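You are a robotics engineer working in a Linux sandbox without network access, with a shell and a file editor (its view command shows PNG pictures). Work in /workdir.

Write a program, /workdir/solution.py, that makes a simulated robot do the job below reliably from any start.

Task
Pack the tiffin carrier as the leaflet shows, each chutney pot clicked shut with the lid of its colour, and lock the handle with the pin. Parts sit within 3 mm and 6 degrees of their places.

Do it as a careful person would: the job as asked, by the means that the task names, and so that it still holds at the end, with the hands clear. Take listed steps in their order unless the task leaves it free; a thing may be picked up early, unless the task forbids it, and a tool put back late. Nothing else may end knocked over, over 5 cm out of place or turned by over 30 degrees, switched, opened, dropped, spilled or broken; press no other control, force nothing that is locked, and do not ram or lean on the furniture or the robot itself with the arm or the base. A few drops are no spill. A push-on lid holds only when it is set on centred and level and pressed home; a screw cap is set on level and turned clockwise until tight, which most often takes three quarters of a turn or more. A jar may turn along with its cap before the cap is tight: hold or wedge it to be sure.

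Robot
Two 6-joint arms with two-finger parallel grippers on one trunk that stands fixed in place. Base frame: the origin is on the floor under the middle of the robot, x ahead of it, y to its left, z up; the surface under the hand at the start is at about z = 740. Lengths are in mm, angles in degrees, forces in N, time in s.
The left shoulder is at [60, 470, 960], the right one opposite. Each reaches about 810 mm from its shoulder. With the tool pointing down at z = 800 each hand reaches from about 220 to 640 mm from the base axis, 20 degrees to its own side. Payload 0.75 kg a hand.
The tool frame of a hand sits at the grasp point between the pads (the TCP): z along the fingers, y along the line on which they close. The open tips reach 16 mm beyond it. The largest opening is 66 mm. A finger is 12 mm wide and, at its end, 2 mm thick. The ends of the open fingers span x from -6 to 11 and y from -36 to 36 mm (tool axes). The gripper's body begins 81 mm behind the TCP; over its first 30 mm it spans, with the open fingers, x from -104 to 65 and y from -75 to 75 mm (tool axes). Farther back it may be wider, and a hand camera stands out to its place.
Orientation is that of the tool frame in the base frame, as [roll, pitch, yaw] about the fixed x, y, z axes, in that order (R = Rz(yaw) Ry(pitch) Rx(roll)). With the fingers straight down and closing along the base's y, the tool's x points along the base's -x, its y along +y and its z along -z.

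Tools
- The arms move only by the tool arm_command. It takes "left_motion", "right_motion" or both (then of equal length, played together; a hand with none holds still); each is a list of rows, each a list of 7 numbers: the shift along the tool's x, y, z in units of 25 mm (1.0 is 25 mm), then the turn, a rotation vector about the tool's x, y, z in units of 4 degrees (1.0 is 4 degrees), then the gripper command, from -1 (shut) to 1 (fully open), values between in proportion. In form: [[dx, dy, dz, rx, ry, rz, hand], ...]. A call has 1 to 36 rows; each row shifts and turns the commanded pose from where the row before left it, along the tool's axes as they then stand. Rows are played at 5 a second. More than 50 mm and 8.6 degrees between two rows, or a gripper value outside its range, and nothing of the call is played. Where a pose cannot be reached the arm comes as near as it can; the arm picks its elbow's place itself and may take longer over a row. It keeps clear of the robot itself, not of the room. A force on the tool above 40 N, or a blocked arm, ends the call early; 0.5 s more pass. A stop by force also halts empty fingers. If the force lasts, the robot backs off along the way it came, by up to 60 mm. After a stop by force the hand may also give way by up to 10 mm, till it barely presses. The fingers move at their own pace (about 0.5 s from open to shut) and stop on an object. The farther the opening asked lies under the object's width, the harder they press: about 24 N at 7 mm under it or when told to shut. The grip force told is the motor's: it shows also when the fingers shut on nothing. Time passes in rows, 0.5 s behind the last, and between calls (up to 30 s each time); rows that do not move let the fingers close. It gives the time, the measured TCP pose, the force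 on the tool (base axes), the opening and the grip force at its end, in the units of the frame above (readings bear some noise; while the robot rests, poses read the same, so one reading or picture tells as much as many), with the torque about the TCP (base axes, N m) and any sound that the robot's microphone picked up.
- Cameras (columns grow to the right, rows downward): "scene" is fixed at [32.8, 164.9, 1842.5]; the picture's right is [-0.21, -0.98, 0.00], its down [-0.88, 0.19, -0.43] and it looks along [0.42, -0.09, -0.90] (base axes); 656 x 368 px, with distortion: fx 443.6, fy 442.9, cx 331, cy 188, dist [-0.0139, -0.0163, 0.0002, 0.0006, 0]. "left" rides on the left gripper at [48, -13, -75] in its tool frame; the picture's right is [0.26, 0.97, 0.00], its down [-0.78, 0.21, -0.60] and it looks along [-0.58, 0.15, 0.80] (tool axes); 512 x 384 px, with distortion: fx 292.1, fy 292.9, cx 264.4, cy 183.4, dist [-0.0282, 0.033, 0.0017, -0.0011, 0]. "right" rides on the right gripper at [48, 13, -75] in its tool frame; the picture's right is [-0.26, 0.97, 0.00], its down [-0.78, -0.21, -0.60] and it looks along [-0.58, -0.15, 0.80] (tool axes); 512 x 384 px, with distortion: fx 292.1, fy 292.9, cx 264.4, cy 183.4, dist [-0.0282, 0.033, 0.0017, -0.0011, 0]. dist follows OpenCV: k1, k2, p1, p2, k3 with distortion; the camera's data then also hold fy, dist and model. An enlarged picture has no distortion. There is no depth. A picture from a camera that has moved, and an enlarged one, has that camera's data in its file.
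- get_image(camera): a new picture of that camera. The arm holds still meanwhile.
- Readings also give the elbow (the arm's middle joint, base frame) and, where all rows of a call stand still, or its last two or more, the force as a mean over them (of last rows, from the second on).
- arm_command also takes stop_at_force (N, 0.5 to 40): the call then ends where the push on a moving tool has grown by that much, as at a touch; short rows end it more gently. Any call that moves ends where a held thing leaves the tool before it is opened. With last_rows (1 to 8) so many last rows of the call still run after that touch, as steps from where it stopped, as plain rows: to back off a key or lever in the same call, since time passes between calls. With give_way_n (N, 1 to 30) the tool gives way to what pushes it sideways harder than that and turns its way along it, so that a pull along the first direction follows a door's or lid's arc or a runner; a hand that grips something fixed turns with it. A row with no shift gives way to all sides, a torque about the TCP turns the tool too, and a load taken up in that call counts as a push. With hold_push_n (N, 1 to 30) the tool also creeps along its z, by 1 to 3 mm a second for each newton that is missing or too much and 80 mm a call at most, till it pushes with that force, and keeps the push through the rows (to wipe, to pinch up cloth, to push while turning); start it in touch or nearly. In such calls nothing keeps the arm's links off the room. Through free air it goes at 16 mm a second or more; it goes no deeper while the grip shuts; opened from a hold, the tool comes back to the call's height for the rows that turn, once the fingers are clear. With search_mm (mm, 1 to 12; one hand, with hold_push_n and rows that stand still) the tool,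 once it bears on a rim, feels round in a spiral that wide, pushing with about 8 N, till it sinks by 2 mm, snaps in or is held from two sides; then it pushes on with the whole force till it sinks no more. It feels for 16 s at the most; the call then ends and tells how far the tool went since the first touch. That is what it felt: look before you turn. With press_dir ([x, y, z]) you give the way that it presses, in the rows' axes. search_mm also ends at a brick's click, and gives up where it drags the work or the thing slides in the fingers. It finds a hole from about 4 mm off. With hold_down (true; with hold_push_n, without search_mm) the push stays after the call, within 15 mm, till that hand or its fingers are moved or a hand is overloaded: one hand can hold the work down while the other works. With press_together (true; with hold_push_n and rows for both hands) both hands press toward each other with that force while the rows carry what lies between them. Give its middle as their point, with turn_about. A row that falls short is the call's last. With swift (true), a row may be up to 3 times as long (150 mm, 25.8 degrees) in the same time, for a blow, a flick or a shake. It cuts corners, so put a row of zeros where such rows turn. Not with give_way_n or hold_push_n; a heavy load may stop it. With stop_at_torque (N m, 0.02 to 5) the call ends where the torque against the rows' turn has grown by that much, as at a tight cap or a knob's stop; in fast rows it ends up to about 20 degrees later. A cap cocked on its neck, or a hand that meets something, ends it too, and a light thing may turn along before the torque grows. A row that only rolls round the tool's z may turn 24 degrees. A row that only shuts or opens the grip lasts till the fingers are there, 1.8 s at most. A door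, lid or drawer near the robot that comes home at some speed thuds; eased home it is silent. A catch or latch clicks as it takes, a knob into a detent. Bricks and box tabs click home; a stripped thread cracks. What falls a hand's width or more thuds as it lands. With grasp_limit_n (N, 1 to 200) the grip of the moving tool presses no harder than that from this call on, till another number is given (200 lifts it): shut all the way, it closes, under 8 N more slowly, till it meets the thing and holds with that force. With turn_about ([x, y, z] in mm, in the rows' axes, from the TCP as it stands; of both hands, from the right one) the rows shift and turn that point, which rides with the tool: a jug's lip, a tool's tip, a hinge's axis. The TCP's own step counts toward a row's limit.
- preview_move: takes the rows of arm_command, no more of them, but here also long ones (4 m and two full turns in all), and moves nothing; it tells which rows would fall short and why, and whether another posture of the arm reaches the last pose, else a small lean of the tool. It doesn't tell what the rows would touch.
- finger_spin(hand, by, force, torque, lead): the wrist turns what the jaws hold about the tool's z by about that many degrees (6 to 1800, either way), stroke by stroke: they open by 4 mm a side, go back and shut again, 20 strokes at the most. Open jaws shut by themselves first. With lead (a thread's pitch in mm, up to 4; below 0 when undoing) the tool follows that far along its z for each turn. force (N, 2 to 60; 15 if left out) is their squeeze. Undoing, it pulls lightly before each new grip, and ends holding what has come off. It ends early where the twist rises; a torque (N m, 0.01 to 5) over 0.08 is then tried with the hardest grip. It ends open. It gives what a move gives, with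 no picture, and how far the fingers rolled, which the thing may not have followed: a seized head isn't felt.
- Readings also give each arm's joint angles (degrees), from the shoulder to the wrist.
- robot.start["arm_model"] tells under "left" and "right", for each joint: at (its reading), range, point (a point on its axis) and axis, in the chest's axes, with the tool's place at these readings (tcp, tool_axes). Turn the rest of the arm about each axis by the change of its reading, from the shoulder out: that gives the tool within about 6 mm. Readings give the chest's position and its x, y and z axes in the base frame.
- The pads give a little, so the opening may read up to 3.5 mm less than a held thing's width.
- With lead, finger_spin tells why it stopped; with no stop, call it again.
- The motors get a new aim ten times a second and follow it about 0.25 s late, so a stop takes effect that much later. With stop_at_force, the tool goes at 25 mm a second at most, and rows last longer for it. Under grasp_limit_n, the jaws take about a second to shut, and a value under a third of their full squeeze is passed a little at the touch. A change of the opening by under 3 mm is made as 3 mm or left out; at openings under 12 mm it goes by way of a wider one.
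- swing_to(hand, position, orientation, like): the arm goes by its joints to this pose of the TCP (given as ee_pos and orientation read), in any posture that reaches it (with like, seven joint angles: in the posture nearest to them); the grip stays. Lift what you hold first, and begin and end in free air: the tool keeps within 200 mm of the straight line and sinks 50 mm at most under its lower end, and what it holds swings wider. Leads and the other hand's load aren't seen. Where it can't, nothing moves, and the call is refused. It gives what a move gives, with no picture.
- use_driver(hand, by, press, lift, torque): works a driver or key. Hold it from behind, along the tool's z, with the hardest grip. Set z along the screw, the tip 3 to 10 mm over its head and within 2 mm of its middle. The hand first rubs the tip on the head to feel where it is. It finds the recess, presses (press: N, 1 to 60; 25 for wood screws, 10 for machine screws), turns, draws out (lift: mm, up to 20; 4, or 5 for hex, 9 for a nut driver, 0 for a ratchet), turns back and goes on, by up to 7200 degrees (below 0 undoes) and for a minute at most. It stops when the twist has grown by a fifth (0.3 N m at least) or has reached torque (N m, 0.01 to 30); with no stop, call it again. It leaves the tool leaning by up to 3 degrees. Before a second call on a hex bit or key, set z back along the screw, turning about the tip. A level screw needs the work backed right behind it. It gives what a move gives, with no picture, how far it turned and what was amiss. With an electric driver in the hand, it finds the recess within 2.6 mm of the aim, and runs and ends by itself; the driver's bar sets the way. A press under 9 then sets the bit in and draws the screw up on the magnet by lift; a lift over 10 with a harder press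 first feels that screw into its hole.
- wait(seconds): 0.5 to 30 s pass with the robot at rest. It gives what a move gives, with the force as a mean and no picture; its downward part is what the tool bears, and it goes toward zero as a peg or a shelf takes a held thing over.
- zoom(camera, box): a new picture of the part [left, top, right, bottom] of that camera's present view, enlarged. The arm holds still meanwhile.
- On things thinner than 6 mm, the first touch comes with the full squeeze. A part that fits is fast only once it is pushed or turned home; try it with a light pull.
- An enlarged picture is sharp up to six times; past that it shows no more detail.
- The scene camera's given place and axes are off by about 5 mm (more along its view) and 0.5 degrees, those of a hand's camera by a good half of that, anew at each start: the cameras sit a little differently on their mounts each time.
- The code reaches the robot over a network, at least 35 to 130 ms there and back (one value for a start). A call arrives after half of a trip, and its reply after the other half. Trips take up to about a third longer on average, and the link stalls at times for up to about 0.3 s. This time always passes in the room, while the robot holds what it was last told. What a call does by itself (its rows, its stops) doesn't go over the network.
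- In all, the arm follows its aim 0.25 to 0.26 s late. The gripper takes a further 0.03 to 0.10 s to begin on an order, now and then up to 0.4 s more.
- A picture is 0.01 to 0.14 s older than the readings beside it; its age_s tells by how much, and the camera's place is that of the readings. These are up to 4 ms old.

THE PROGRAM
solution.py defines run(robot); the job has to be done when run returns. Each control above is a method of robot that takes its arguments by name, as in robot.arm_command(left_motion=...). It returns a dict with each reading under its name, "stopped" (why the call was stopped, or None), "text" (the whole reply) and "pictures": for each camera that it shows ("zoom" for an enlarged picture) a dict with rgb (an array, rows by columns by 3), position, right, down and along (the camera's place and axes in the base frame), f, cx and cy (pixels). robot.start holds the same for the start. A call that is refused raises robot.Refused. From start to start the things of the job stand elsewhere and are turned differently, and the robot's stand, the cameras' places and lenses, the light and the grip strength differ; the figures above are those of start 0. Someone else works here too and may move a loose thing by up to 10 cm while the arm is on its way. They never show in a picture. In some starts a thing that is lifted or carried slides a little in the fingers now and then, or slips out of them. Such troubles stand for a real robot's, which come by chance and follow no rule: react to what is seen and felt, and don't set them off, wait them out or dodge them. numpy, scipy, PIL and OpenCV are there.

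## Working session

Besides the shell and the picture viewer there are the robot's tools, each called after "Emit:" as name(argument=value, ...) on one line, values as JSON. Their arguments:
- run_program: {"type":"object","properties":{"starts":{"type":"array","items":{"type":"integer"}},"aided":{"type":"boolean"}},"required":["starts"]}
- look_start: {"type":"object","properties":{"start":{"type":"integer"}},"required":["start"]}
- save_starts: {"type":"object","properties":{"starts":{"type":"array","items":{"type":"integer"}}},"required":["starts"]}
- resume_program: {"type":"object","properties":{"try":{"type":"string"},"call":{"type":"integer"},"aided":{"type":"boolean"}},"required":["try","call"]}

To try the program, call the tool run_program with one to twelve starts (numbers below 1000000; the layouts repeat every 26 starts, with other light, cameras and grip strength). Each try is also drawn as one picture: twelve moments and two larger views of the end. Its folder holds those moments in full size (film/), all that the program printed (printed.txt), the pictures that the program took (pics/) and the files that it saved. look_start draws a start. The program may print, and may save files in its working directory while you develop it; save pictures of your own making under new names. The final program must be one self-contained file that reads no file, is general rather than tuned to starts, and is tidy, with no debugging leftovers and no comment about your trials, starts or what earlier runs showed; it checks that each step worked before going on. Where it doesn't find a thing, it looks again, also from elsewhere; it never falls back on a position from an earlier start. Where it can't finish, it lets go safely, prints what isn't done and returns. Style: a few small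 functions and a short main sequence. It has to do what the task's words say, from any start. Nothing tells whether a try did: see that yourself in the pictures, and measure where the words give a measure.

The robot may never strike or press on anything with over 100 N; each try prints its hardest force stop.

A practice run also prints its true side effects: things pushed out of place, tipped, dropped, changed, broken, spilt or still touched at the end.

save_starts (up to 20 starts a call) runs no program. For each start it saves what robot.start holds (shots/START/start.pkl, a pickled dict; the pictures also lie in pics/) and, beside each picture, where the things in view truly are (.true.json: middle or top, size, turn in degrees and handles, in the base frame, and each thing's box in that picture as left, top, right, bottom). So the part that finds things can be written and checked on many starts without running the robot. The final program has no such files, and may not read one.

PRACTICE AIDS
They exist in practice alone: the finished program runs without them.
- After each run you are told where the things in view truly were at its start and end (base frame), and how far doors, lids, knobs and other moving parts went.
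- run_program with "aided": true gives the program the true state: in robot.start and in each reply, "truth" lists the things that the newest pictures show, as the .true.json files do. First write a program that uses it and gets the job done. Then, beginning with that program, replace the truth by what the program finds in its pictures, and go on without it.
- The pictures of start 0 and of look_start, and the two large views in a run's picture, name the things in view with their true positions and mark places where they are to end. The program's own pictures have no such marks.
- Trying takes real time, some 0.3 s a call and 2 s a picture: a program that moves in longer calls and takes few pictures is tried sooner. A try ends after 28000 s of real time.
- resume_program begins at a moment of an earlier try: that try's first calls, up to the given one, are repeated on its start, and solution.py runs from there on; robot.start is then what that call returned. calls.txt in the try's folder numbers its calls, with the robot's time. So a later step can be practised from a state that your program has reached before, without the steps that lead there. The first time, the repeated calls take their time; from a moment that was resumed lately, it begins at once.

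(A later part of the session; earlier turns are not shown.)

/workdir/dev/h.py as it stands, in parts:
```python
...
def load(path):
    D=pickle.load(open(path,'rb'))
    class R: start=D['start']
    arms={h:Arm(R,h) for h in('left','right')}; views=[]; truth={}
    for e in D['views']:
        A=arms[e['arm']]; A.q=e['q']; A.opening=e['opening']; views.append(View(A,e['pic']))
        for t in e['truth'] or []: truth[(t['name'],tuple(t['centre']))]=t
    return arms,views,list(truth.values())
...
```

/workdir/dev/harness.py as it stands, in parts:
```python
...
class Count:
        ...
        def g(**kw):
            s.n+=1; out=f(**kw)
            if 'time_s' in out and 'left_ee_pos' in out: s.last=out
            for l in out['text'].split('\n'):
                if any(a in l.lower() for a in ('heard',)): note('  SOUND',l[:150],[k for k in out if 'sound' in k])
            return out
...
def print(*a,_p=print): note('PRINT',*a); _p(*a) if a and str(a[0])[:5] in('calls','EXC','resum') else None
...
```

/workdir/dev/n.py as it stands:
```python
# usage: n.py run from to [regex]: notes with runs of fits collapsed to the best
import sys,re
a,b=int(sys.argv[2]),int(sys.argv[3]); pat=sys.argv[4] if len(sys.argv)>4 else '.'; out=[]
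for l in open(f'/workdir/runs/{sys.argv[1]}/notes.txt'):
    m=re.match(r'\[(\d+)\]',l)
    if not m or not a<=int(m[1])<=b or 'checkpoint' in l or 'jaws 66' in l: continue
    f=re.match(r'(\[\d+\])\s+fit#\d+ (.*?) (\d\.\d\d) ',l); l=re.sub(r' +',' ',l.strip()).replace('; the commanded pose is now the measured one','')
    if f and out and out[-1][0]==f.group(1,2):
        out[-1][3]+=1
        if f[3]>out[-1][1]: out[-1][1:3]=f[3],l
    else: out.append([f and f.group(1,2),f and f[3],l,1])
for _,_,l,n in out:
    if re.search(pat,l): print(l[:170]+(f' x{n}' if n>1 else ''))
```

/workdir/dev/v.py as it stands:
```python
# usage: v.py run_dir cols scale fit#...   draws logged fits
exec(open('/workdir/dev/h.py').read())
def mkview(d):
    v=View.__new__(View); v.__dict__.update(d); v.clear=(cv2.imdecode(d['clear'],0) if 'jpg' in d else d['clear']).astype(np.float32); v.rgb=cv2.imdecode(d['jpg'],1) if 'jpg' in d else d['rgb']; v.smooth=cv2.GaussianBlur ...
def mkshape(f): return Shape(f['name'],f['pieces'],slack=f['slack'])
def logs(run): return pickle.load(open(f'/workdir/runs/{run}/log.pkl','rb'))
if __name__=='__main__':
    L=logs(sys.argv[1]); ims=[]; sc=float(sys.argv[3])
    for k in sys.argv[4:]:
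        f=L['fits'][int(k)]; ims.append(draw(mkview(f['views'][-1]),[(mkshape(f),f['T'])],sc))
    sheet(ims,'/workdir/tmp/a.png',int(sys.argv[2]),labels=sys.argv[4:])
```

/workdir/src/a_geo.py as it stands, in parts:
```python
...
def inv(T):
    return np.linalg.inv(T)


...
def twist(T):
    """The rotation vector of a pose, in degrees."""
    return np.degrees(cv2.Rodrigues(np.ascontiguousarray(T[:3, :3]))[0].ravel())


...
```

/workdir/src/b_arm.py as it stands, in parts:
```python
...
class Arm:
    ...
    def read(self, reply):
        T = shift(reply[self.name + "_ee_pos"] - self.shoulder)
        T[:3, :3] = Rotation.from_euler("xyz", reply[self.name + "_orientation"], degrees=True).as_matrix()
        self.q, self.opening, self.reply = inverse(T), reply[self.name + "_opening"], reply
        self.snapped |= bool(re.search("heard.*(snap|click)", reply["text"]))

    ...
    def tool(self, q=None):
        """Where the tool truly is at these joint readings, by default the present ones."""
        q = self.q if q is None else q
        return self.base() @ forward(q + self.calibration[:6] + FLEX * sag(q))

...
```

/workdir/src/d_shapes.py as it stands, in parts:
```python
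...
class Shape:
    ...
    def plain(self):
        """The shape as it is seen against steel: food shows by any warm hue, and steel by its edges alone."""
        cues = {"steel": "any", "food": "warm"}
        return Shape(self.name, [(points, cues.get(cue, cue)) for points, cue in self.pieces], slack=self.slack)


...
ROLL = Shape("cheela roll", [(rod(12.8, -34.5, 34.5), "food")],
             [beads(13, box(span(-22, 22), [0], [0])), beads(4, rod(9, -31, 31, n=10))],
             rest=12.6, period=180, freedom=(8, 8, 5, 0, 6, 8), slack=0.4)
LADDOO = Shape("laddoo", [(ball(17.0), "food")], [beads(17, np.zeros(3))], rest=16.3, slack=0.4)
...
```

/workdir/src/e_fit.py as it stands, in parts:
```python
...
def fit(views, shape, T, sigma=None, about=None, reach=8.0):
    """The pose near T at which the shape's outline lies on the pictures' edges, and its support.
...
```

```bash
cd /workdir && cat > dev/t50.py <<'E'
exec(open('/workdir/dev/v.py').read().split('\nif __name__')[0])
import re
name=sys.argv[1]
for r in sorted(glob.glob(f'/workdir/runs/{sys.argv[2] if len(sys.argv)>2 else "023"}_*')):
    L=logs(r.split('/')[-1]); plan=None
    cks=[pickle.load(open(f,'rb')) for f in sorted(glob.glob(r+'/ck_*.pkl'))]
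    for l in L['notes']:
        if 'PLAN '+name in l: plan=l
        m=re.match(r'\[(\d+)\] SEEN '+name+r' (\[.*?\])',l)
        if not m or not plan: continue
        n=int(m[1]); F=[f for f in L['fits'] if f['n']<=n and f['name']==name]; f=F[-1]; H=[g for g in F if g['about'] is not None][-1]
        S={'laddoo':LADDOO,'cheela roll':ROLL}[name]; T,s=fit([mkview(f['views'][0])],S.plain(),f['T0'],f['sigma'],reach=7.0); tg=f['T0']
        mv=[x for x in L['moves'] if x['n']<=n and x['load']==name][-1]; tool=H['views'][0]['tool']
        print(r[-2:],n,' '.join(plan.split(name)[1].split()[1:5]),'toolx',(tg[:3,:3].T@tool[:3,0]).round(1),'y',(tg[:3,:3].T@tool[:3,1]).round(1),'miss',(-tg[:3,:3].T@mv['miss']).round(1),'share',round(H['share'],2),'landed',(inv(tg)@T)[:2,3].round(1),twist(inv(tg)@T)[2].round(1)); plan=None
E
python3 dev/t50.py "cheela roll"; python3 dev/t50.py laddoo
```

```text
t0 161 0.83 l-8 t0 d14 toolx [ 1.  -0.   0.2] y [-0. -1.  0.] miss [-0.4  0.5 -0.6] share 1.0 landed [-0.2  0.4] 0.0
t0 220 1.02 l0 t30 d12 toolx [1.  0.1 0.1] y [ 0.  -0.9  0.5] miss [-0.3 -0.4 -0. ] share 0.88 landed [ 0.6 -1.4] -1.0
t0 275 0.58 l0 t18 d12 toolx [ 1. -0. -0.] y [-0.  -0.9  0.3] miss [ 0.3 -0.4 -0.3] share 0.65 landed [ 1.3 -1. ] 0.1
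12 161 0.75 l-8 t0 d14 toolx [-1.   0.   0.2] y [ 0.  1. -0.] miss [0.8 0.  0.1] share 0.98 landed [ 0.9 -1.3] 0.4
12 220 1.07 l-16 t0 d14 toolx [-1.   0.   0.3] y [ 0.  1. -0.] miss [ 0.2 -0.1  1.2] share 1.0 landed [-0.  -0.6] -0.2
12 278 0.60 l0 t18 d12 toolx [ 1. -0. -0.] y [-0.  -1.   0.3] miss [-0.3 -0.   0.2] share 0.84 landed [ 0.5 -0.5] -0.2
t2 231 0.82 l-8 t0 d14 toolx [-1.   0.   0.1] y [ 0.  1. -0.] miss [-0.1  0.8  0.1] share 0.99 landed [-0.5 -1.6] -0.0
t2 291 0.92 l-8 t0 d14 toolx [-1.   0.   0.2] y [0. 1. 0.] miss [-0.7 -0.4  0.4] share 1.0 landed [-1.4 -0.8] -0.1
t2 349 0.65 l0 t18 d16 toolx [ 1. -0.  0.] y [-0.  -1.   0.3] miss [-0.2 -0.4  0. ] share 0.79 landed [-0.3 -1.4] -0.0
t3 143 0.94 l7 t-30 d12 toolx [ 1.   0.1 -0.1] y [-0.  -0.9 -0.5] miss [ 0.5 -0.4 -0.7] share 0.98 landed [-0.1 -1.2] 0.2
t3 177 0.83 l6 t36 d14 toolx [ 1.  -0.  -0.1] y [ 0.  -0.8  0.6] miss [ 0.2  0.2 -0. ] share 1.0 landed [ 1.3 -3. ] 2.3
t3 258 1.72 l0 t36 d14 toolx [ 1.  -0.  -0.1] y [ 0.  -0.8  0.6] miss [ 0.2  0.2 -0. ] share 1.0 landed [ 0.2 -1. ] 1.3
t3 322 0.57 l0 t-18 d12 toolx [ 1. -0. -0.] y [-0.  -1.  -0.3] miss [ 0.8  0.9 -1.3] share 0.74 landed [ 0.8 -0.3] -0.8
t6 219 1.05 l0 t30 d12 toolx [-1.  -0.1  0. ] y [-0.   0.9  0.5] miss [ 0.5 -0.4 -1.8] share 1.0 landed [-2.6 -1.5] -0.3
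t6 320 0.74 l-8 t0 d14 toolx [1.  0.  0.2] y [ 0. -1. -0.] miss [ 0.4  0.5 -0.6] share 1.0 landed [1.  1.3] -1.3
t6 350 0.71 l8 t18 d16 toolx [ 1.  -0.1 -0.1] y [-0.  -1.   0.3] miss [ 0.7  0.3 -1. ] share 0.42 landed [ 2.5 -0.3] -1.3
t7 155 0.74 l-8 t0 d14 toolx [-1.   0.   0.2] y [0. 1. 0.] miss [-0.4  0.6 -1.1] share 0.99 landed [-0.5  0.3] 0.2
t7 213 0.87 l0 t0 d14 toolx [-1. -0.  0.] y [-0.  1.  0.] miss [ 0.1  0.3 -1.5] share 0.97 landed [-0.9  1. ] 0.4
t7 272 0.58 l0 t18 d12 toolx [ 1. -0.  0.] y [-0.  -1.   0.3] miss [-0.5 -0.1  0.9] share 0.93 landed [ 0.6 -0.3] -0.3
t8 137 0.96 l0 t30 d12 toolx [-1.  -0.1  0.1] y [-0.   0.9  0.5] miss [ 0.1 -0.   0. ] share 1.0 landed [-1.7 -0.9] 1.5
t8 171 1.01 l-6 t36 d17 toolx [1.  0.1 0.1] y [ 0.  -0.8  0.6] miss [-0.4 -0.4  1.6] share 1.0 landed [-0.2  0.6] -1.8
t8 229 0.60 l0 t-18 d12 toolx [ 1.  0. -0.] y [-0.  -1.  -0.3] miss [-0.4 -0.2  0.5] share 0.36 landed [ 0.1 -0.7] 0.2
t9 196 0.80 l-8 t0 d14 toolx [ 1.  -0.   0.1] y [-0. -1. -0.] miss [ 0.2  0.6 -1.4] share 0.83 landed [0.2 1.1] -0.4
t9 256 1.00 l-8 t0 d11 toolx [-1.  -0.   0.2] y [-0.  1.  0.] miss [-0.6 -0.2  0.8] share 1.0 landed [-0.6  0.7] 0.3
t9 315 0.56 l0 t18 d12 toolx [1. 0. 0.] y [ 0.  -1.   0.3] miss [-0.5 -0.2 -1.2] share 0.69 landed [-1.1 -1.2] -0.2
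t0 748 0.51 l20 t0 d7 toolx [ 0.7  0.6 -0.3] y [ 0.7 -0.8  0. ] miss [-0.7 -0.1 -0.5] share 0.26 landed [1.1 2.1] 0.0
t0 804 0.46 l-15 t-8 d7 toolx [-0.7  0.7  0.2] y [ 0.6  0.8 -0.1] miss [-0.7 -0.4  0.6] share 0.81 landed [-1.1 -0.4] -0.0
t0 882 0.48 l-15 t0 d7 toolx [ 0.5 -0.8  0.3] y [-0.9 -0.5 -0. ] miss [-0.6  0.6  0.9] share 0.88 landed [-1.9  0.1] 0.0
t0 939 0.47 l-5 t8 d7 toolx [0.6 0.8 0.1] y [ 0.8 -0.6  0.1] miss [-0.1  0.1  2.5] share 0.83 landed [-1. -0.] 0.0
t2 840 0.44 l15 t0 d7 toolx [ 0.7  0.6 -0.3] y [ 0.6 -0.8 -0. ] miss [-0.5  0.4 -0. ] share 0.86 landed [0.8 1.5] -0.0
t2 894 0.41 l-10 t0 d4 toolx [-0.8  0.6  0.2] y [0.6 0.8 0. ] miss [ 0.2 -0.7  0.4] share 0.81 landed [-0.4 -0.4] 0.0
t2 958 0.43 l-10 t0 d4 toolx [ 0.8 -0.6  0.2] y [-0.6 -0.8  0. ] miss [ 0.7 -1.7  0.2] share 0.96 landed [ 1.5 -2.2] 0.0
t2 1004 0.96 l15 t0 d4 toolx [-0.6  0.7 -0.3] y [ 0.8  0.7 -0. ] miss [-0.1 -0.2 -0.8] share 0.92 landed [-1.3  2.6] -0.0
t2 1067 0.46 l-5 t8 d7 toolx [0.6 0.8 0.1] y [ 0.8 -0.6  0.1] miss [-0.5 -0.1  1.8] share 0.83 landed [-0.3  1.1] 0.0
t3 797 0.38 l-10 t0 d4 toolx [-0.8 -0.6  0.2] y [-0.6  0.8  0. ] miss [0.3 0.  0.3] share 0.28 landed [-2.1 -4.4] -0.0
t3 843 0.76 l-20 t0 d7 toolx [-0.7 -0.6  0.3] y [-0.6  0.8 -0. ] miss [-0.3  0.4  0.7] share 0.83 landed [0.2 0.8] 0.0
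t3 955 0.36 l-10 t0 d4 toolx [-0.7  0.6  0.2] y [0.7 0.8 0. ] miss [0.3 0.1 1.3] share 0.85 landed [ 1.2 -0.5] -0.0
t3 1047 0.36 l-10 t0 d4 toolx [ 0.8 -0.6  0.2] y [-0.6 -0.8 -0. ] miss [ 0.6 -0.3  2. ] share 0.85 landed [ 1.8 -0.9] -0.0
t3 1081 0.34 l-10 t0 d4 toolx [ 0.8  0.6 -0.1] y [ 0.6 -0.8 -0. ] miss [-0.5 -0.1  0.9] share 0.84 landed [-1.7 -0.8] -0.0
t6 785 0.51 l20 t0 d7 toolx [ 0.6  0.7 -0.3] y [ 0.8 -0.6 -0. ] miss [-0.2 -0.7  0.4] share 0.28 landed [2.8 1.7] 0.0
t6 904 0.36 l-10 t0 d4 toolx [-0.7  0.6  0.4] y [ 0.6  0.8 -0. ] miss [ 0.8 -0.2 -0.9] share 0.72 landed [-1.1  0.2] -0.0
t6 1225 0.36 l-10 t0 d4 toolx [-0.7  0.6  0.5] y [ 0.6  0.8 -0. ] miss [-0.   0.6  0.9] share 0.8 landed [-5.   2.1] 0.0
t7 697 0.41 l10 t0 d4 toolx [ 0.8  0.6 -0.2] y [ 0.6 -0.8 -0. ] miss [ 0.3 -0.2 -0.5] share 0.29 landed [0.8 0.5] 0.0
t7 756 0.37 l-10 t0 d4 toolx [-0.8  0.6  0.2] y [0.6 0.8 0. ] miss [-0.4 -0.2  0.9] share 0.93 landed [-0.1 -1.1] 0.0
t7 815 0.37 l-10 t0 d4 toolx [ 0.8 -0.6  0.2] y [-0.6 -0.8  0. ] miss [-0.5  0.3 -0.1] share 0.82 landed [0.5 0.3] -0.0
t7 869 0.36 l-10 t0 d4 toolx [0.8 0.6 0.2] y [ 0.6 -0.8 -0. ] miss [0.4 0.4 0.8] share 0.78 landed [ 0.2 -0.6] 0.0
t8 679 0.40 l-10 t0 d4 toolx [-0.8 -0.6  0.2] y [-0.6  0.8  0. ] miss [-0.3  0.3 -0.4] share 0.8 landed [-0.1  0.3] 0.0
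t8 718 0.48 l-20 t0 d7 toolx [-0.6  0.7  0.3] y [ 0.8  0.6 -0. ] miss [ 0.1 -1.  -0.5] share 0.87 landed [ 1.  -2.6] 0.0
t8 747 0.65 l-30 t0 d7 toolx [ 0.7 -0.6  0.5] y [-0.6 -0.8  0. ] miss [ 0.3  0.5 -1.2] share 0.72 landed [-0.8  1.2] 0.0
t8 804 0.34 l-10 t0 d4 toolx [0.7 0.6 0.2] y [ 0.7 -0.8 -0. ] miss [-0.2  0.8 -0.7] share 0.85 landed [-0.2  0.5] 0.0
t9 788 0.42 l-10 t0 d4 toolx [-0.8 -0.6  0.2] y [-0.6  0.8 -0. ] miss [-0.2  0.1  0.1] share 0.29 landed [-0.2 -0.4] -0.0
t9 846 0.39 l-10 t0 d4 toolx [-0.8  0.6  0.2] y [0.6 0.8 0. ] miss [ 0.2 -0.1 -0.8] share 0.75 landed [-0.1 -0.1] 0.0
t9 904 0.40 l-10 t0 d4 toolx [ 0.7 -0.6  0.2] y [-0.7 -0.8  0. ] miss [-0.4 -0.1  2.6] share 0.09 landed [ 3.1 -2.6] -0.0
t9 953 0.74 l-15 t0 d7 toolx [ 0.6 -0.7  0.2] y [-0.8 -0.6 -0. ] miss [-0.3  0.5  0.9] share 0.85 landed [-0.  -0.5] 0.0
t9 1046 0.39 l-10 t0 d4 toolx [0.8 0.6 0.2] y [ 0.6 -0.8  0. ] miss [ 0.1 -0.4 -1.4] share 0.82 landed [ 0.8 -0.5] -0.0
```

```bash
cd /workdir && for a in "3 858 890" "3 956 970" "6 1020 1042" "6 1160 1180" "6 1250 1295" "9 953 975"; do set -- $a; echo "== $1"; python3 dev/n.py 023_start$1 $2 $3 | cut -c1-130; done; grep -h "jaws 0.00 -> [23]" runs/023_start*/notes.txt | awk '{print $5, $7}' | sort -n | awk '{printf "%s/%s ", $1,$2}' | cut -c1-1500
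```

```text
== 3
[862] fit#401 laddoo hand 0.85 [-0. -0.3 0.7] [-0. -0.1 -0. ]
[864] jaws 37.00 -> 37.00 F 0.00 miss [-0.6 0.6 0.6] [-0.6 0.5 0.6]
[868] fit#402 laddoo 1.00 [-0.1 -0. 1.5] [0. 0. 0.]
[868] PLAN laddoo left 0.35 l-10 t0 d4 [296.5 21.5 757.3] -> [454.5 155.4 850.8]
[873] fit#403 laddoo 1.00 [-0.1 0.3 0.5] [0. 0. 0.]
[878] fit#404 laddoo 1.00 [ 0.1 0.3 -0.1] [0. 0. 0.]
[883] jaws 0.00 -> 32.90 F 3.50 miss [ 1.6 -0.2 -1.2] [ 0.9 0.7 -3.5]
[885] PRINT the left arm stopped: stopped in row 4 (left hand): the held thing left the tool
== 3
[956] PLAN laddoo left 0.35 l-10 t0 d4 [295. 21.9 756.7] -> [504.2 205.2 850.2]
[960] fit#420 laddoo 1.00 [0.1 0.2 0.7] [0. 0. 0.]
[963] fit#421 laddoo 1.00 [-0.3 0.1 -0.1] [0. 0. 0.]
[965] jaws 0.00 -> 33.10 F 3.40 miss [ 1.1 -0.2 -0.5] [ 0.7 -0.5 -0.5]
[967] PRINT the left arm stopped: stopped in row 6 (left hand): the held thing left the tool
== 6
[1021] fit#570 laddoo 1.00 [-0. -0.2 -0.7] [0. 0. 0.]
[1025] fit#571 laddoo 1.00 [-0. -0.3 -1. ] [0. 0. 0.]
[1027] jaws 0.00 -> 32.70 F 1.90 miss [ 0.2 0.6 -1.3] [-0. 0.7 -1.5]
[1030] fit#590 laddoo hand 0.87 [-1.6 -0.3 0.2] [ 0.4 -1.8 -0. ] x31
[1035] fit#603 laddoo hand 0.81 [ 0.2 -0.2 1.7] [0.1 0.8 0.1]
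[1035] fit#604 quartered tin 0.62 [ 0.2 -0.2 0.3] [ 0. 0. -0.1]
[1037] fit#605 laddoo hand 0.87 [-0.9 0.5 0.6] [-0.4 -0.7 -0. ]
[1037] fit#606 quartered tin 0.73 [-0.1 -0.3 -0.3] [0. 0. 0.1]
[1039] PRINT the left arm stopped: stopped in row 8 (left hand): the held thing left the tool
== 6
[1160] fit#616 laddoo 0.97 [ 0.1 -0.3 -1.1] [0. 0. 0.]
[1163] jaws 0.00 -> 33.10 F 4.30 miss [-0.6 0.5 0.7] [-0.6 0.5 0.7]
[1166] fit#617 laddoo hand 0.85 [-0.5 -0.7 1.9] [ 0. 0.1 -0. ]
[1171] fit#624 laddoo hand 0.83 [3.2 1.3 0.7] [-1.4 4.8 -0.5] x31
[1171] fit#649 quartered tin 0.70 [ 0.1 -0.2 0.1] [ 0. 0. -0.1]
[1173] fit#650 laddoo hand 0.81 [ 0.3 -0.1 0. ] [0.2 0.8 0. ]
[1173] fit#651 quartered tin 0.70 [ 0.1 -0.1 -0.5] [ 0. 0. -0.]
[1176] PRINT the left arm stopped: stopped in row 4 (left hand): the held thing left the tool
== 6
[1250] fit#702 quartered tin 0.69 [ 0.5 -0.2 -0.3] [ 0. 0. -0.2]
[1252] jaws 0.00 -> 31.90 F 3.40 miss [ 1.1 0.6 -1.4] [ 0.9 0.9 -1.7]
[1255] fit#703 laddoo hand 0.76 [ 0.4 -0.8 2.9] [ 0.2 -0.1 -0.1]
[1260] fit#722 laddoo hand 0.74 [0.6 0.5 0. ] [-0.7 0.9 0. ] x31
[1260] fit#735 quartered tin 0.76 [-0.1 -0. 0.5] [ 0. 0. -0.]
[1262] fit#745 laddoo hand 0.76 [ 0.3 0.4 -0. ] [-0.5 0.5 -0. ] x31
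[1262] fit#767 quartered tin 0.76 [-0.1 -0.5 -0.4] [ 0. 0. -0.1]
[1265] PRINT the left arm stopped: stopped in row 7 (left hand): the held thing left the tool
[1271] PRINT the left arm stopped: stopped in row 5 (left hand): the held thing left the tool
[1281] FOUND laddoo [256.9 -45.8 758.4] [([453.0, 109.0, 850.0], 0), ([261.0, -48.0, 756.0], 51), ([506.0, 118.0, 850.0], 0), ([50
[1291] fit#768 quartered tin 0.88 [-0.4 -0.5 0.3] [0. 0. 0.1]
[1291] PRINT no grip reaches the laddoo
== 9
[953] fit#415 quartered tin 0.88 [-1. 0.1 0.4] [0. 0. 0.1]
[953] fit#416 laddoo 0.76 [ 0.6 0.2 -0.9] [-0. -0. 0.]
[953] SEEN laddoo [ 0.2 -0.6 -0.9] [-0. -0. -0.] 0.76 misfit 0.25 [([26.0, -26.0, 110.0], '', 0)]
[954] PLAN laddoo right 0.11 l-10 t0 d1 [ 628.5 -319.5 757.4] -> [284. -2. 756.3]
[960] fit#417 laddoo 1.00 [ 0.4 -0.2 0.4] [0. 0. 0.]
[964] fit#418 laddoo 1.00 [ 0.1 -0.2 -0.1] [0. 0. 0.]
[968] jaws 0.00 -> 32.90 F 2.90 miss [-0.2 -0.4 0.9] [ 0.3 -0.2 1.7]
[971] PRINT the right arm stopped: stopped in row 3 (right hand): the held thing left the tool
2.30/25.70 2.30/25.90 2.30/25.90 2.30/26.00 2.30/26.50 2.30/32.80 2.30/33.00 2.30/33.20 2.30/33.30 2.30/33.50 2.40/23.60 2.40/24.20 2.40/24.40 2.40/31.00 2.40/31.40 2.40/32.80 2.40/32.90 2.40/32.90 2.40/32.90 2.40/33.00 2.40/33.30 2.40/33.40 2.40/33.70 2.50/24.90 2.70/32.70 2.80/25.00 2.90/31.00 20.60/2.00 20.60/9.20 20.90/0.40 20.90/1.10 20.90/1.70 21.00/1.80 21.10/3.50 21.20/1.60 21.20/6.20 21.20/6.70 21.30/1.70 21.30/1.90 21.40/1.40 21.40/2.60 21.70/11.10 21.70/2.60 21.80/0.90 21.80/1.70 21.80/11.10 21.80/2.50 21.80/2.70 21.80/2.90 21.80/4.00 21.80/6.60 22.00/2.50 22.10/3.30 22.20/3.20 22.30/2.80 22.30/3.00 22.30/3.40 22.30/4.10 22.50/4.20 22.60/3.10 22.60/4.90 22.80/1.00 22.80/3.20 22.80/3.40 23.10/2.20 23.10/3.50 23.20/2.70 23.40/1.30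 23.80/2.50 24.20/2.60 24.50/1.50 24.50/2.00 24.60/2.00 30.90/8.80 31.00/8.20 31.00/9.40 31.10/9.30 31.20/10.10 31.20/8.00 31.20/8.80 31.20/9.20 31.20/9.30 31.20/9.40 31.20/9.60 31.20/9.90 31.30/10.00 31.30/8.80 31.30/8.90 31.30/9.30 31.30/9.40 31.30/9.90 31.30/9.90 31.40/10.20 31.40/7.80 31.40/8.30 31.50/6.90 31.50/7.40 31.50/7.80 31.50/8.10 31.50/8.50 31.50/8.60 31.50/8.80 31.50/8.90 31.60/10.30 31.90/3.40 32.00/3.90 32.10/4.10 32.60/2.70 32.60/3.80 32.70/1.90 32.70/2.30 32.70/2.90 32.70/4.10 32.80/2.00 32.80/2.70 32.80/3.90 32.80/3.90 32.90/2.70 32.90/2.90 32.90/3.20 32.90/3.50 32.90/4.20 33.00/2.90 33.00/3.10 33.00/3.10 33.00/3.20 33.00/3.30 33.00/3.40 33.00/4.30 33.10/2.60 33.10/2.90 33.10/3.10 33.10/3.30 33.10/3.30 33.10/3.40 33.10/3.4
```

```bash
cd /workdir; wc -l src/*.py; cat src/a_geo.py src/b_arm.py src/c_view.py
```

```text
  105 src/a_geo.py
  182 src/b_arm.py
  107 src/c_view.py
  135 src/d_shapes.py
  156 src/e_fit.py
  139 src/f_world.py
  277 src/g_plan.py
  172 src/h_look.py
  198 src/i_hand.py
  146 src/j_job.py
 1617 total
"""Packs the tiffin carrier as its leaflet shows and locks the handle with the pin.

Both arms first calibrate themselves on their own pictures. Every part is then found by fitting
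its outline, taken with a grip planned for clearance, measured in the hand, set down and checked.
Lengths are in mm; a pose is a 4 x 4 matrix in the base frame.
"""
import copy
import functools
import itertools
import re

import cv2
import numpy as np
from scipy import ndimage
from scipy.optimize import linear_sum_assignment
from scipy.spatial import ConvexHull, cKDTree
from scipy.spatial.transform import Rotation

X, Y, Z = np.eye(3)
TABLE = 740.0


class Trouble(Exception):
    """A step went wrong in a way that another attempt may mend."""


# ---------------------------------------------------------------- geometry

def unit(v):
    v = np.asarray(v, float)
    return v / (np.linalg.norm(v, axis=-1, keepdims=True) + 1e-12)


def shift(p):
    T = np.eye(4)
    T[:3, 3] = p
    return T


def turn(degrees):
    """The pose that turns by a rotation vector."""
    T = np.eye(4)
    T[:3, :3] = cv2.Rodrigues(np.radians(np.asarray(degrees, float)))[0]
    return T


def frame(p, z, x):
    """The pose at p with this z axis and its x axis as near to x as can be."""
    z = unit(z)
    y = unit(np.cross(z, x))
    T = shift(p)
    T[:3, :3] = np.column_stack([np.cross(y, z), y, z])
    return T


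def inv(T):
    return np.linalg.inv(T)


def carry(T, points):
    return np.asarray(points, float) @ T[:3, :3].T + T[:3, 3]


def twist(T):
    """The rotation vector of a pose, in degrees."""
    return np.degrees(cv2.Rodrigues(np.ascontiguousarray(T[:3, :3]))[0].ravel())


def yaw_of(T):
    return np.degrees(np.arctan2(T[1, 0], T[0, 0]))


def upright(p, yaw=0.0):
    return shift(p) @ turn(Z * yaw)


def spun(T, degrees):
    """The pose turned about its own origin, by a rotation vector in the base's axes."""
    return shift(T[:3, 3]) @ turn(degrees) @ shift(-T[:3, 3]) @ T


def blend(A, B, k):
    T = A @ turn(k * twist(inv(A) @ B))
    T[:3, 3] = A[:3, 3] + k * (B[:3, 3] - A[:3, 3])
    return T


def between(A, B, mm, degrees):
    """Poses on the straight way from A to B, B included, in steps no longer than given."""
    n = int(max(np.linalg.norm(B[:3, 3] - A[:3, 3]) / mm, np.linalg.norm(twist(inv(A) @ B)) / degrees)) + 1
    return [blend(A, B, k / n) for k in range(1, n + 1)]


def solve(residuals, x, sigma, scales, trust=0.25):
    """Robust Gauss-Newton steps from x, one for each scale, with a prior of this sigma about zero."""
    free = np.flatnonzero(sigma)
    x = np.array(x, float)
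    for scale in scales:
        r = residuals(x)
        J = np.array([residuals(x + 1e-3 * step) - r for step in np.diag(sigma)[free]]).T * 1e3
        w = trust / (scale * (1 + (r / scale) ** 2)) ** 2
        H = J.T @ (J * w[:, None]) + np.eye(len(free))
        x[free] -= sigma[free] * np.linalg.solve(H, J.T @ (w * r) + x[free] / sigma[free])
    return x


# ---------------------------------------------------------------- arms

UPPER_ARM, FOREARM, HAND = np.array([59.55, 0.0, 300.0]), 300.0, 199.7
JOINT_LOW = np.array([-120.0, -80.0, 24.0, -125.0, 14.0, -168.0])
JOINT_HIGH = np.array([120.0, 67.0, 168.0, 125.0, 121.0, 168.0])
DITHER = np.array([0.5, 1.2, -0.7, 0.7, 0.7, 0.7])
FADING = np.vstack([np.linspace([1.4] * 6, [0.4, 0.4, 0.1, 0.4, 0.4, 1], 14), np.linspace(1.0, 0.5, 5)[:, None] * np.eye(6)[5]])
FRICTION = np.array([0.1, 0.85, 0.35, 0.2, 0.3, 0.2])
STIFFNESS = np.array([1.2, 4.3, 3.5, 0.45, 1.0, 0.1])
FLEX = 0.2
WIDEST = 66.0


def forward(q):
    """The tool's pose relative to the shoulder at these joint angles."""
    return (turn(Z * q[0]) @ turn(Y * q[1]) @ shift(UPPER_ARM) @ turn(Y * q[2]) @ shift(Z * FOREARM)
            @ turn(Z * q[3]) @ turn(Y * q[4]) @ turn(Z * q[5]) @ shift(Z * HAND))


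def inverse(T):
    """The elbow-up joint angles for a tool pose relative to the shoulder; NaN where out of reach."""
    w = T[:3, 3] - HAND * T[:3, 2]
    upper, crank = np.linalg.norm(UPPER_ARM), np.arctan2(UPPER_ARM[0], UPPER_ARM[2])
    cos = (w @ w - upper ** 2 - FOREARM ** 2) / (2 * upper * FOREARM)
    if abs(cos) > 1:
        return np.full(6, np.nan)
    bend = np.arccos(cos)
    lift = np.arctan2(np.hypot(w[0], w[1]), w[2]) - np.arctan2(FOREARM * np.sin(bend), upper + FOREARM * cos)
    q = np.degrees([np.arctan2(w[1], w[0]), lift - crank, bend + crank])
    M = (turn(Z * q[0]) @ turn(Y * (q[1] + q[2]))).T @ T
    wrist = [np.arctan2(M[1, 2], M[0, 2]), np.arccos(np.clip(M[2, 2], -1, 1)), np.arctan2(M[2, 1], -M[2, 0])]
    return np.r_[q, np.degrees(wrist)]


def sag(q):
    """By how much gravity bends each soft joint beyond its command; FLEX times that more goes unread."""
    upper, fore = np.sin(np.radians([q[1] + 11, q[1] + q[2]]))
    return np.array([0.0, 0.7 * upper + 0.7 * fore, 0.45 * fore, 0.0, 0.0, 0.0])


class Arm:
    """One arm with its calibration: joint offsets, camera mount, shoulder pose and focal length."""

    SIGMA = np.array([1, .7, .7, 2.5, 2.5, 2.5, .4, .4, .4, 3, 3, 4, .5, .5, 4, 4, 3, .003])

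    def __init__(self, robot, name):
        self.robot, self.name = robot, name
        self.side = 1.0 if name == "left" else -1.0
        self.shoulder = np.array([60.0, 470.0 * self.side, 960.0])
        self.mount = frame([48, -13 * self.side, -75], [-0.58, 0.155 * self.side, 0.80], [0.259 * self.side, 0.966, 0])
        self.calibration, self.snapped = np.zeros(len(self.SIGMA)), False
        self.read(robot.start)
        self.wish, self.command, self.bias = self.q.copy(), self.q - sag(self.q), np.zeros(6)
        self.jaws, self.way, self.load, self.plan, self.hold = WIDEST, [], None, None, None

    def read(self, reply):
        T = shift(reply[self.name + "_ee_pos"] - self.shoulder)
        T[:3, :3] = Rotation.from_euler("xyz", reply[self.name + "_orientation"], degrees=True).as_matrix()
        self.q, self.opening, self.reply = inverse(T), reply[self.name + "_opening"], reply
        self.snapped |= bool(re.search("heard.*(snap|click)", reply["text"]))

    def base(self):
        return shift(self.shoulder + self.calibration[14:17]) @ turn([*self.calibration[12:14], 0])

    def tool(self, q=None):
        """Where the tool truly is at these joint readings, by default the present ones."""
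        q = self.q if q is None else q
        return self.base() @ forward(q + self.calibration[:6] + FLEX * sag(q))

    def lens(self):
        """The camera's pose in the tool's frame."""
        return shift(self.calibration[9:12]) @ self.mount @ turn(self.calibration[6:9])

    def joints(self, T, spare=0.0):
        """The joint readings at which the tool is truly at T, or None if it cannot get there."""
        q = inverse(inv(self.base()) @ T) - self.calibration[:6]
        q -= FLEX * sag(q)
        return q if np.all((q > JOINT_LOW + spare) & (q < JOINT_HIGH - spare)) else None

    def toward(self, T):
        """The joint readings for T, or, where that is just out of reach, for T leaning a little outward."""
        axis = unit(np.cross(T[:3, 2], T[:3, 3] - self.shoulder))
        for degrees in np.arange(0, 5, 0.25):
            if (q := self.joints(spun(T, degrees * axis), -1.0)) is not None:
                return q
        raise Trouble(f"the {self.name} arm cannot reach")

    def pressing(self, q, newtons):
        """The joint readings to aim at, so that a tool that is held up at q presses straight down."""
        levers = np.array([(forward(q + step) - forward(q))[2, 3] for step in np.eye(6)]) / np.radians(1000)
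        return q - newtons * levers / STIFFNESS

    def mirrored(self, q):
        return np.array(q, float) * [self.side, 1, 1, self.side, 1, self.side]

    def send(self, commands, **options):
        """Plays these joint commands as rows; a call that ends early raises Trouble."""
        for start in range(0, len(commands), 36):
            part = commands[start:start + 36]
            poses = [forward(q) for q in [self.command] + part]
            steps = [inv(A) @ B for A, B in zip(poses, poses[1:])]
            rows = [[*map(float, S[:3, 3] / 25), *map(float, twist(S) / 4), 2 * self.jaws / WIDEST - 1] for S in steps]
            try:
                self.read(self.robot.arm_command(**{self.name + "_motion": rows}, **options))
                self.command, why = part[-1], self.reply["stopped"]
            except self.robot.Refused as refusal:
                why = refusal
            if why is not None:
                self.command, self.wish = self.q - sag(self.q), self.q.copy()
                self.resync()
                raise Trouble(f"the {self.name} arm stopped: {why}")

    def resync(self):
        """Sets the robot's commanded pose anew, so that it and the one kept here agree."""
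        T = forward(self.command)
        like = np.insert(self.mirrored(self.command) * [-1, 1, 1, -1, 1, -1], 2, 0.0)
        try:
            self.read(self.robot.swing_to(
                hand=self.name, position=(T[:3, 3] + self.shoulder).tolist(), like=like.tolist(),
                orientation=Rotation.from_matrix(T[:3, :3]).as_euler("xyz", degrees=True).tolist()))
        except self.robot.Refused:
            pass

    def follow(self, path, dither=0.0):
        """Passes through these joint readings, a row each. Dither frees the joints from their friction."""
        shakes = DITHER * dither * (-1.0) ** np.arange(len(path))[:, None]
        pushes = FRICTION * np.clip(np.diff([self.wish, *path], axis=0) / 0.1, -1, 1) * (0.4 if np.any(dither) else 1.0)
        extras = [*(pushes + shakes), 0 if np.any(dither) else pushes[-1], 0]
        self.wish = path[-1]
        self.send([q - sag(q) + self.bias + extra for q, extra in zip([*path, path[-1], path[-1]], extras)])

    def travel(self, *stops, mm=32.0):
        """Moves by the joints through these readings, gently at both ends."""
        fine = np.vstack([np.linspace(a, b, int(abs(a - b).max() / 3) + 2) for a, b in zip([self.wish, *stops], stops)])
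        steps = [inv(forward(a)) @ forward(b) for a, b in zip(fine, fine[1:])]
        run = np.r_[0, np.cumsum([max(np.linalg.norm(S[:3, 3]) / mm, np.linalg.norm(twist(S)) / 6.5) for S in steps])]
        n = int(run[-1]) + 3
        at = np.cumsum(np.minimum(np.minimum(np.arange(1, n + 1), np.arange(n, 0, -1)), 2.5))
        self.follow(list(np.column_stack([np.interp(at / at[-1] * run[-1], run, angles) for angles in fine.T])))

    def line(self, *stops, mm=10.0, dither=1.0):
        """Moves the tool straight through these poses; with dither it ends by letting that die away."""
        path = [self.toward(P) for A, B in zip([self.tool(self.wish), *stops], stops) for P in between(A, B, mm, 3.0)]
        if abs(np.diff([self.wish] + path, axis=0)).max() > 30:
            raise Trouble(f"the {self.name} arm cannot go straight there")
        fading = FADING if dither else FADING[:0]
        self.follow(path + [path[-1]] * len(fading), dither * np.vstack([np.ones((len(path), 6)), fading]))

    def miss(self):
        """From where the tool is to where it should be."""
        return self.tool(self.wish)[:3, 3] - self.tool()[:3, 3]

    def settle(self, T, within=0.7, height=2.5):
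        """Brings the tool to T in free air, this near across and in height, and learns the joints' bias."""
        least = np.inf
        for attempt in range(8):
            self.line(T)
            least = min(least, np.linalg.norm(self.miss()))
            if np.linalg.norm(self.miss() / [within, within, height]) < 1 + 0.1 * attempt:
                return
            if least > 7 and attempt >= 2:
                self.bias = np.zeros(6)
                raise Trouble(f"something is in the {self.name} hand's way")
            self.bias = np.clip(self.bias + np.clip(self.wish - self.q, -0.6, 0.6) / (2 + attempt / 2), -1, 1)

    def press(self, newtons):
        """Pushes straight down on what the tool touches, and eases off again."""
        shares = (0.1, 0.2, 0.4, 0.6, 0.8, 0.9, 1, 1, 1, 0.6, 0.3, 0)
        self.send([self.pressing(self.q, k * newtons) - sag(self.q) + self.bias for k in shares])
        self.wish = self.q.copy()

    def holding(self):
        return self.load is not None and self.opening > 0.5 * self.plan.grip.width

    def set_jaws(self, opening, force=200.0):
        self.jaws = float(np.clip(opening, 0, WIDEST))
        self.send([self.command] * 2, grasp_limit_n=force)

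    def look(self, box=(0, 0, 512, 384)):
        reply = self.robot.zoom(camera=self.name, box=[int(edge) for edge in box])
        return View(self, reply["pictures"]["zoom"])

# ---------------------------------------------------------------- pictures

def finger_corners(opening):
    """The corners of each finger's hull, in the tool's frame."""
    rings = [(16.5, -4.5, 8.5, 0, 2), (-29, -22, 23, 4, 22), (-47, -28, 28, 7, 27), (-57, -22, 22, 8, 27)]
    return [np.array([[x, side * (opening / 2 + y), z] for z, x0, x1, y0, y1 in rings for x in (x0, x1) for y in (y0, y1)])
            for side in (1, -1)]


class View:
    """A picture of a hand camera, with the arm's readings at that moment."""

    def __init__(self, arm, picture):
        self.arm, self.q, self.rgb = arm, arm.q.copy(), picture["rgb"]
        self.f, self.centre = picture["f"], np.array([picture["cx"], picture["cy"]])
        self.smooth = cv2.GaussianBlur(self.rgb.astype(np.float32), (0, 0), 0.7)
        self.clear = np.ones(self.rgb.shape[:2], np.float32)
        self.place()
        for corners in finger_corners(arm.opening):
            self.cover(carry(arm.tool(), corners), 1.5)

    def place(self):
        """Works out where the camera was, by the arm's present calibration."""
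        self.pose = self.arm.tool(self.q) @ self.arm.lens()
        self.eye, self.focal = self.pose[:3, 3], self.f * (1 + self.arm.calibration[17])

    def project(self, points):
        P = (points - self.eye) @ self.pose[:3, :3]
        return self.centre + self.focal * P[..., :2] / np.maximum(P[..., 2:], 3.0)

    def pixel(self, point):
        """The size of a pixel at this point."""
        return max((point - self.eye) @ self.pose[:3, 2], 3.0) / self.focal

    def shadow(self, points, margin):
        """1 in the part of the picture that a convex body takes up, 0 elsewhere."""
        pad = margin * np.vstack([np.eye(3), -np.eye(3)])
        hull = cv2.convexHull(self.project((points[:, None] + pad).reshape(-1, 3)).astype(np.int32))
        return cv2.fillConvexPoly(np.zeros_like(self.clear), hull, 1.0)

    def cover(self, points, margin):
        self.clear = self.clear * (1 - self.shadow(points, margin))

    def through(self, points):
        """The view through an opening with these corners."""
        view = copy.copy(self)
        view.clear = self.clear * self.shadow(points, 0.0)
        return view

    def sample(self, uv):
        """Colours at these pixels, and whether each is in the picture and not hidden."""
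        flat = uv.reshape(-1, uv.shape[-2], 2).astype(np.float32)
        colours, clear = (cv2.remap(image, flat, None, cv2.INTER_LINEAR) for image in (self.smooth, self.clear))
        return colours.reshape(uv.shape[:-1] + (3,)), clear.reshape(uv.shape[:-1]) > 0.99


def match_features(views):
    """Pairs of like features in two views: both views' numbers and both normalised image points."""
    sift = cv2.SIFT_create(900, contrastThreshold=0.015, enable_precise_upscale=True)
    found, pairs = [], []
    for view in views:
        mask = cv2.erode(view.clear, np.ones((15, 15))).astype(np.uint8)
        keys, marks = sift.detectAndCompute(cv2.cvtColor(view.rgb, cv2.COLOR_RGB2GRAY), mask)
        if len(keys) > 5:
            rays = (np.array([key.pt for key in keys]) - view.centre) / view.f
            found.append((views.index(view), rays, np.sqrt(marks / marks.sum(1, keepdims=True))))
    for (i, rays_i, marks_i), (j, rays_j, marks_j) in itertools.combinations(found, 2):
        cost = 1 - marks_i @ marks_j.T
        best, two = cost.argmin(1), np.partition(cost, 1, axis=1)
        good = (two[:, 0] < 0.55 * two[:, 1]) & (cost.argmin(0)[best] == np.arange(len(best)))
        if good.sum() >= 5:
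            pairs.append(np.column_stack([np.tile([i, j], (good.sum(), 1)), rays_i[good], rays_j[best[good]]]))
    return np.vstack(pairs)


def feature_rays(views, pairs):
    """For both ends of each pair: the camera's rotation, its place and the ray to the feature."""
    poses, zooms = np.array([view.pose for view in views]), np.array([view.focal / view.f for view in views])
    for end in (0, 1):
        k = pairs[:, end].astype(int)
        rays = np.column_stack([pairs[:, 2 + 2 * end:4 + 2 * end] / zooms[k, None], np.ones(len(k))])
        yield poses[k, :3, :3], poses[k, :3, 3], np.einsum("nij,nj->ni", poses[k, :3, :3], rays)


def epipolar_misses(views, pairs):
    """By how many pixels the two rays of each pair miss each other."""
    (Ra, pa, a), (Rb, pb, b) = feature_rays(views, pairs)
    na, nb = np.cross(pb - pa, a), np.cross(pb - pa, b)
    slopes = np.hstack([np.einsum("nji,nj->ni", Rb, na)[:, :2], np.einsum("nji,nj->ni", Ra, nb)[:, :2]])
    return views[0].f * np.sum(na * b, 1) / np.linalg.norm(slopes, axis=1)


def calibrate(arms, views, misses, scales, more=()):
    """Fits both arms' calibrations, and more unknowns of these sigmas, so that misses(unknowns) vanish."""
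    def residuals(x):
        for arm, c in zip(arms, x[:36].reshape(2, 18)):
            arm.calibration = c.copy()
        for view in views:
            view.place()
        return misses(x[36:])

    start = np.concatenate([arm.calibration for arm in arms] + [np.zeros(len(more))])
    x = solve(residuals, start, np.r_[Arm.SIGMA, Arm.SIGMA, more], scales)
    residuals(x)
    return x[36:]
```

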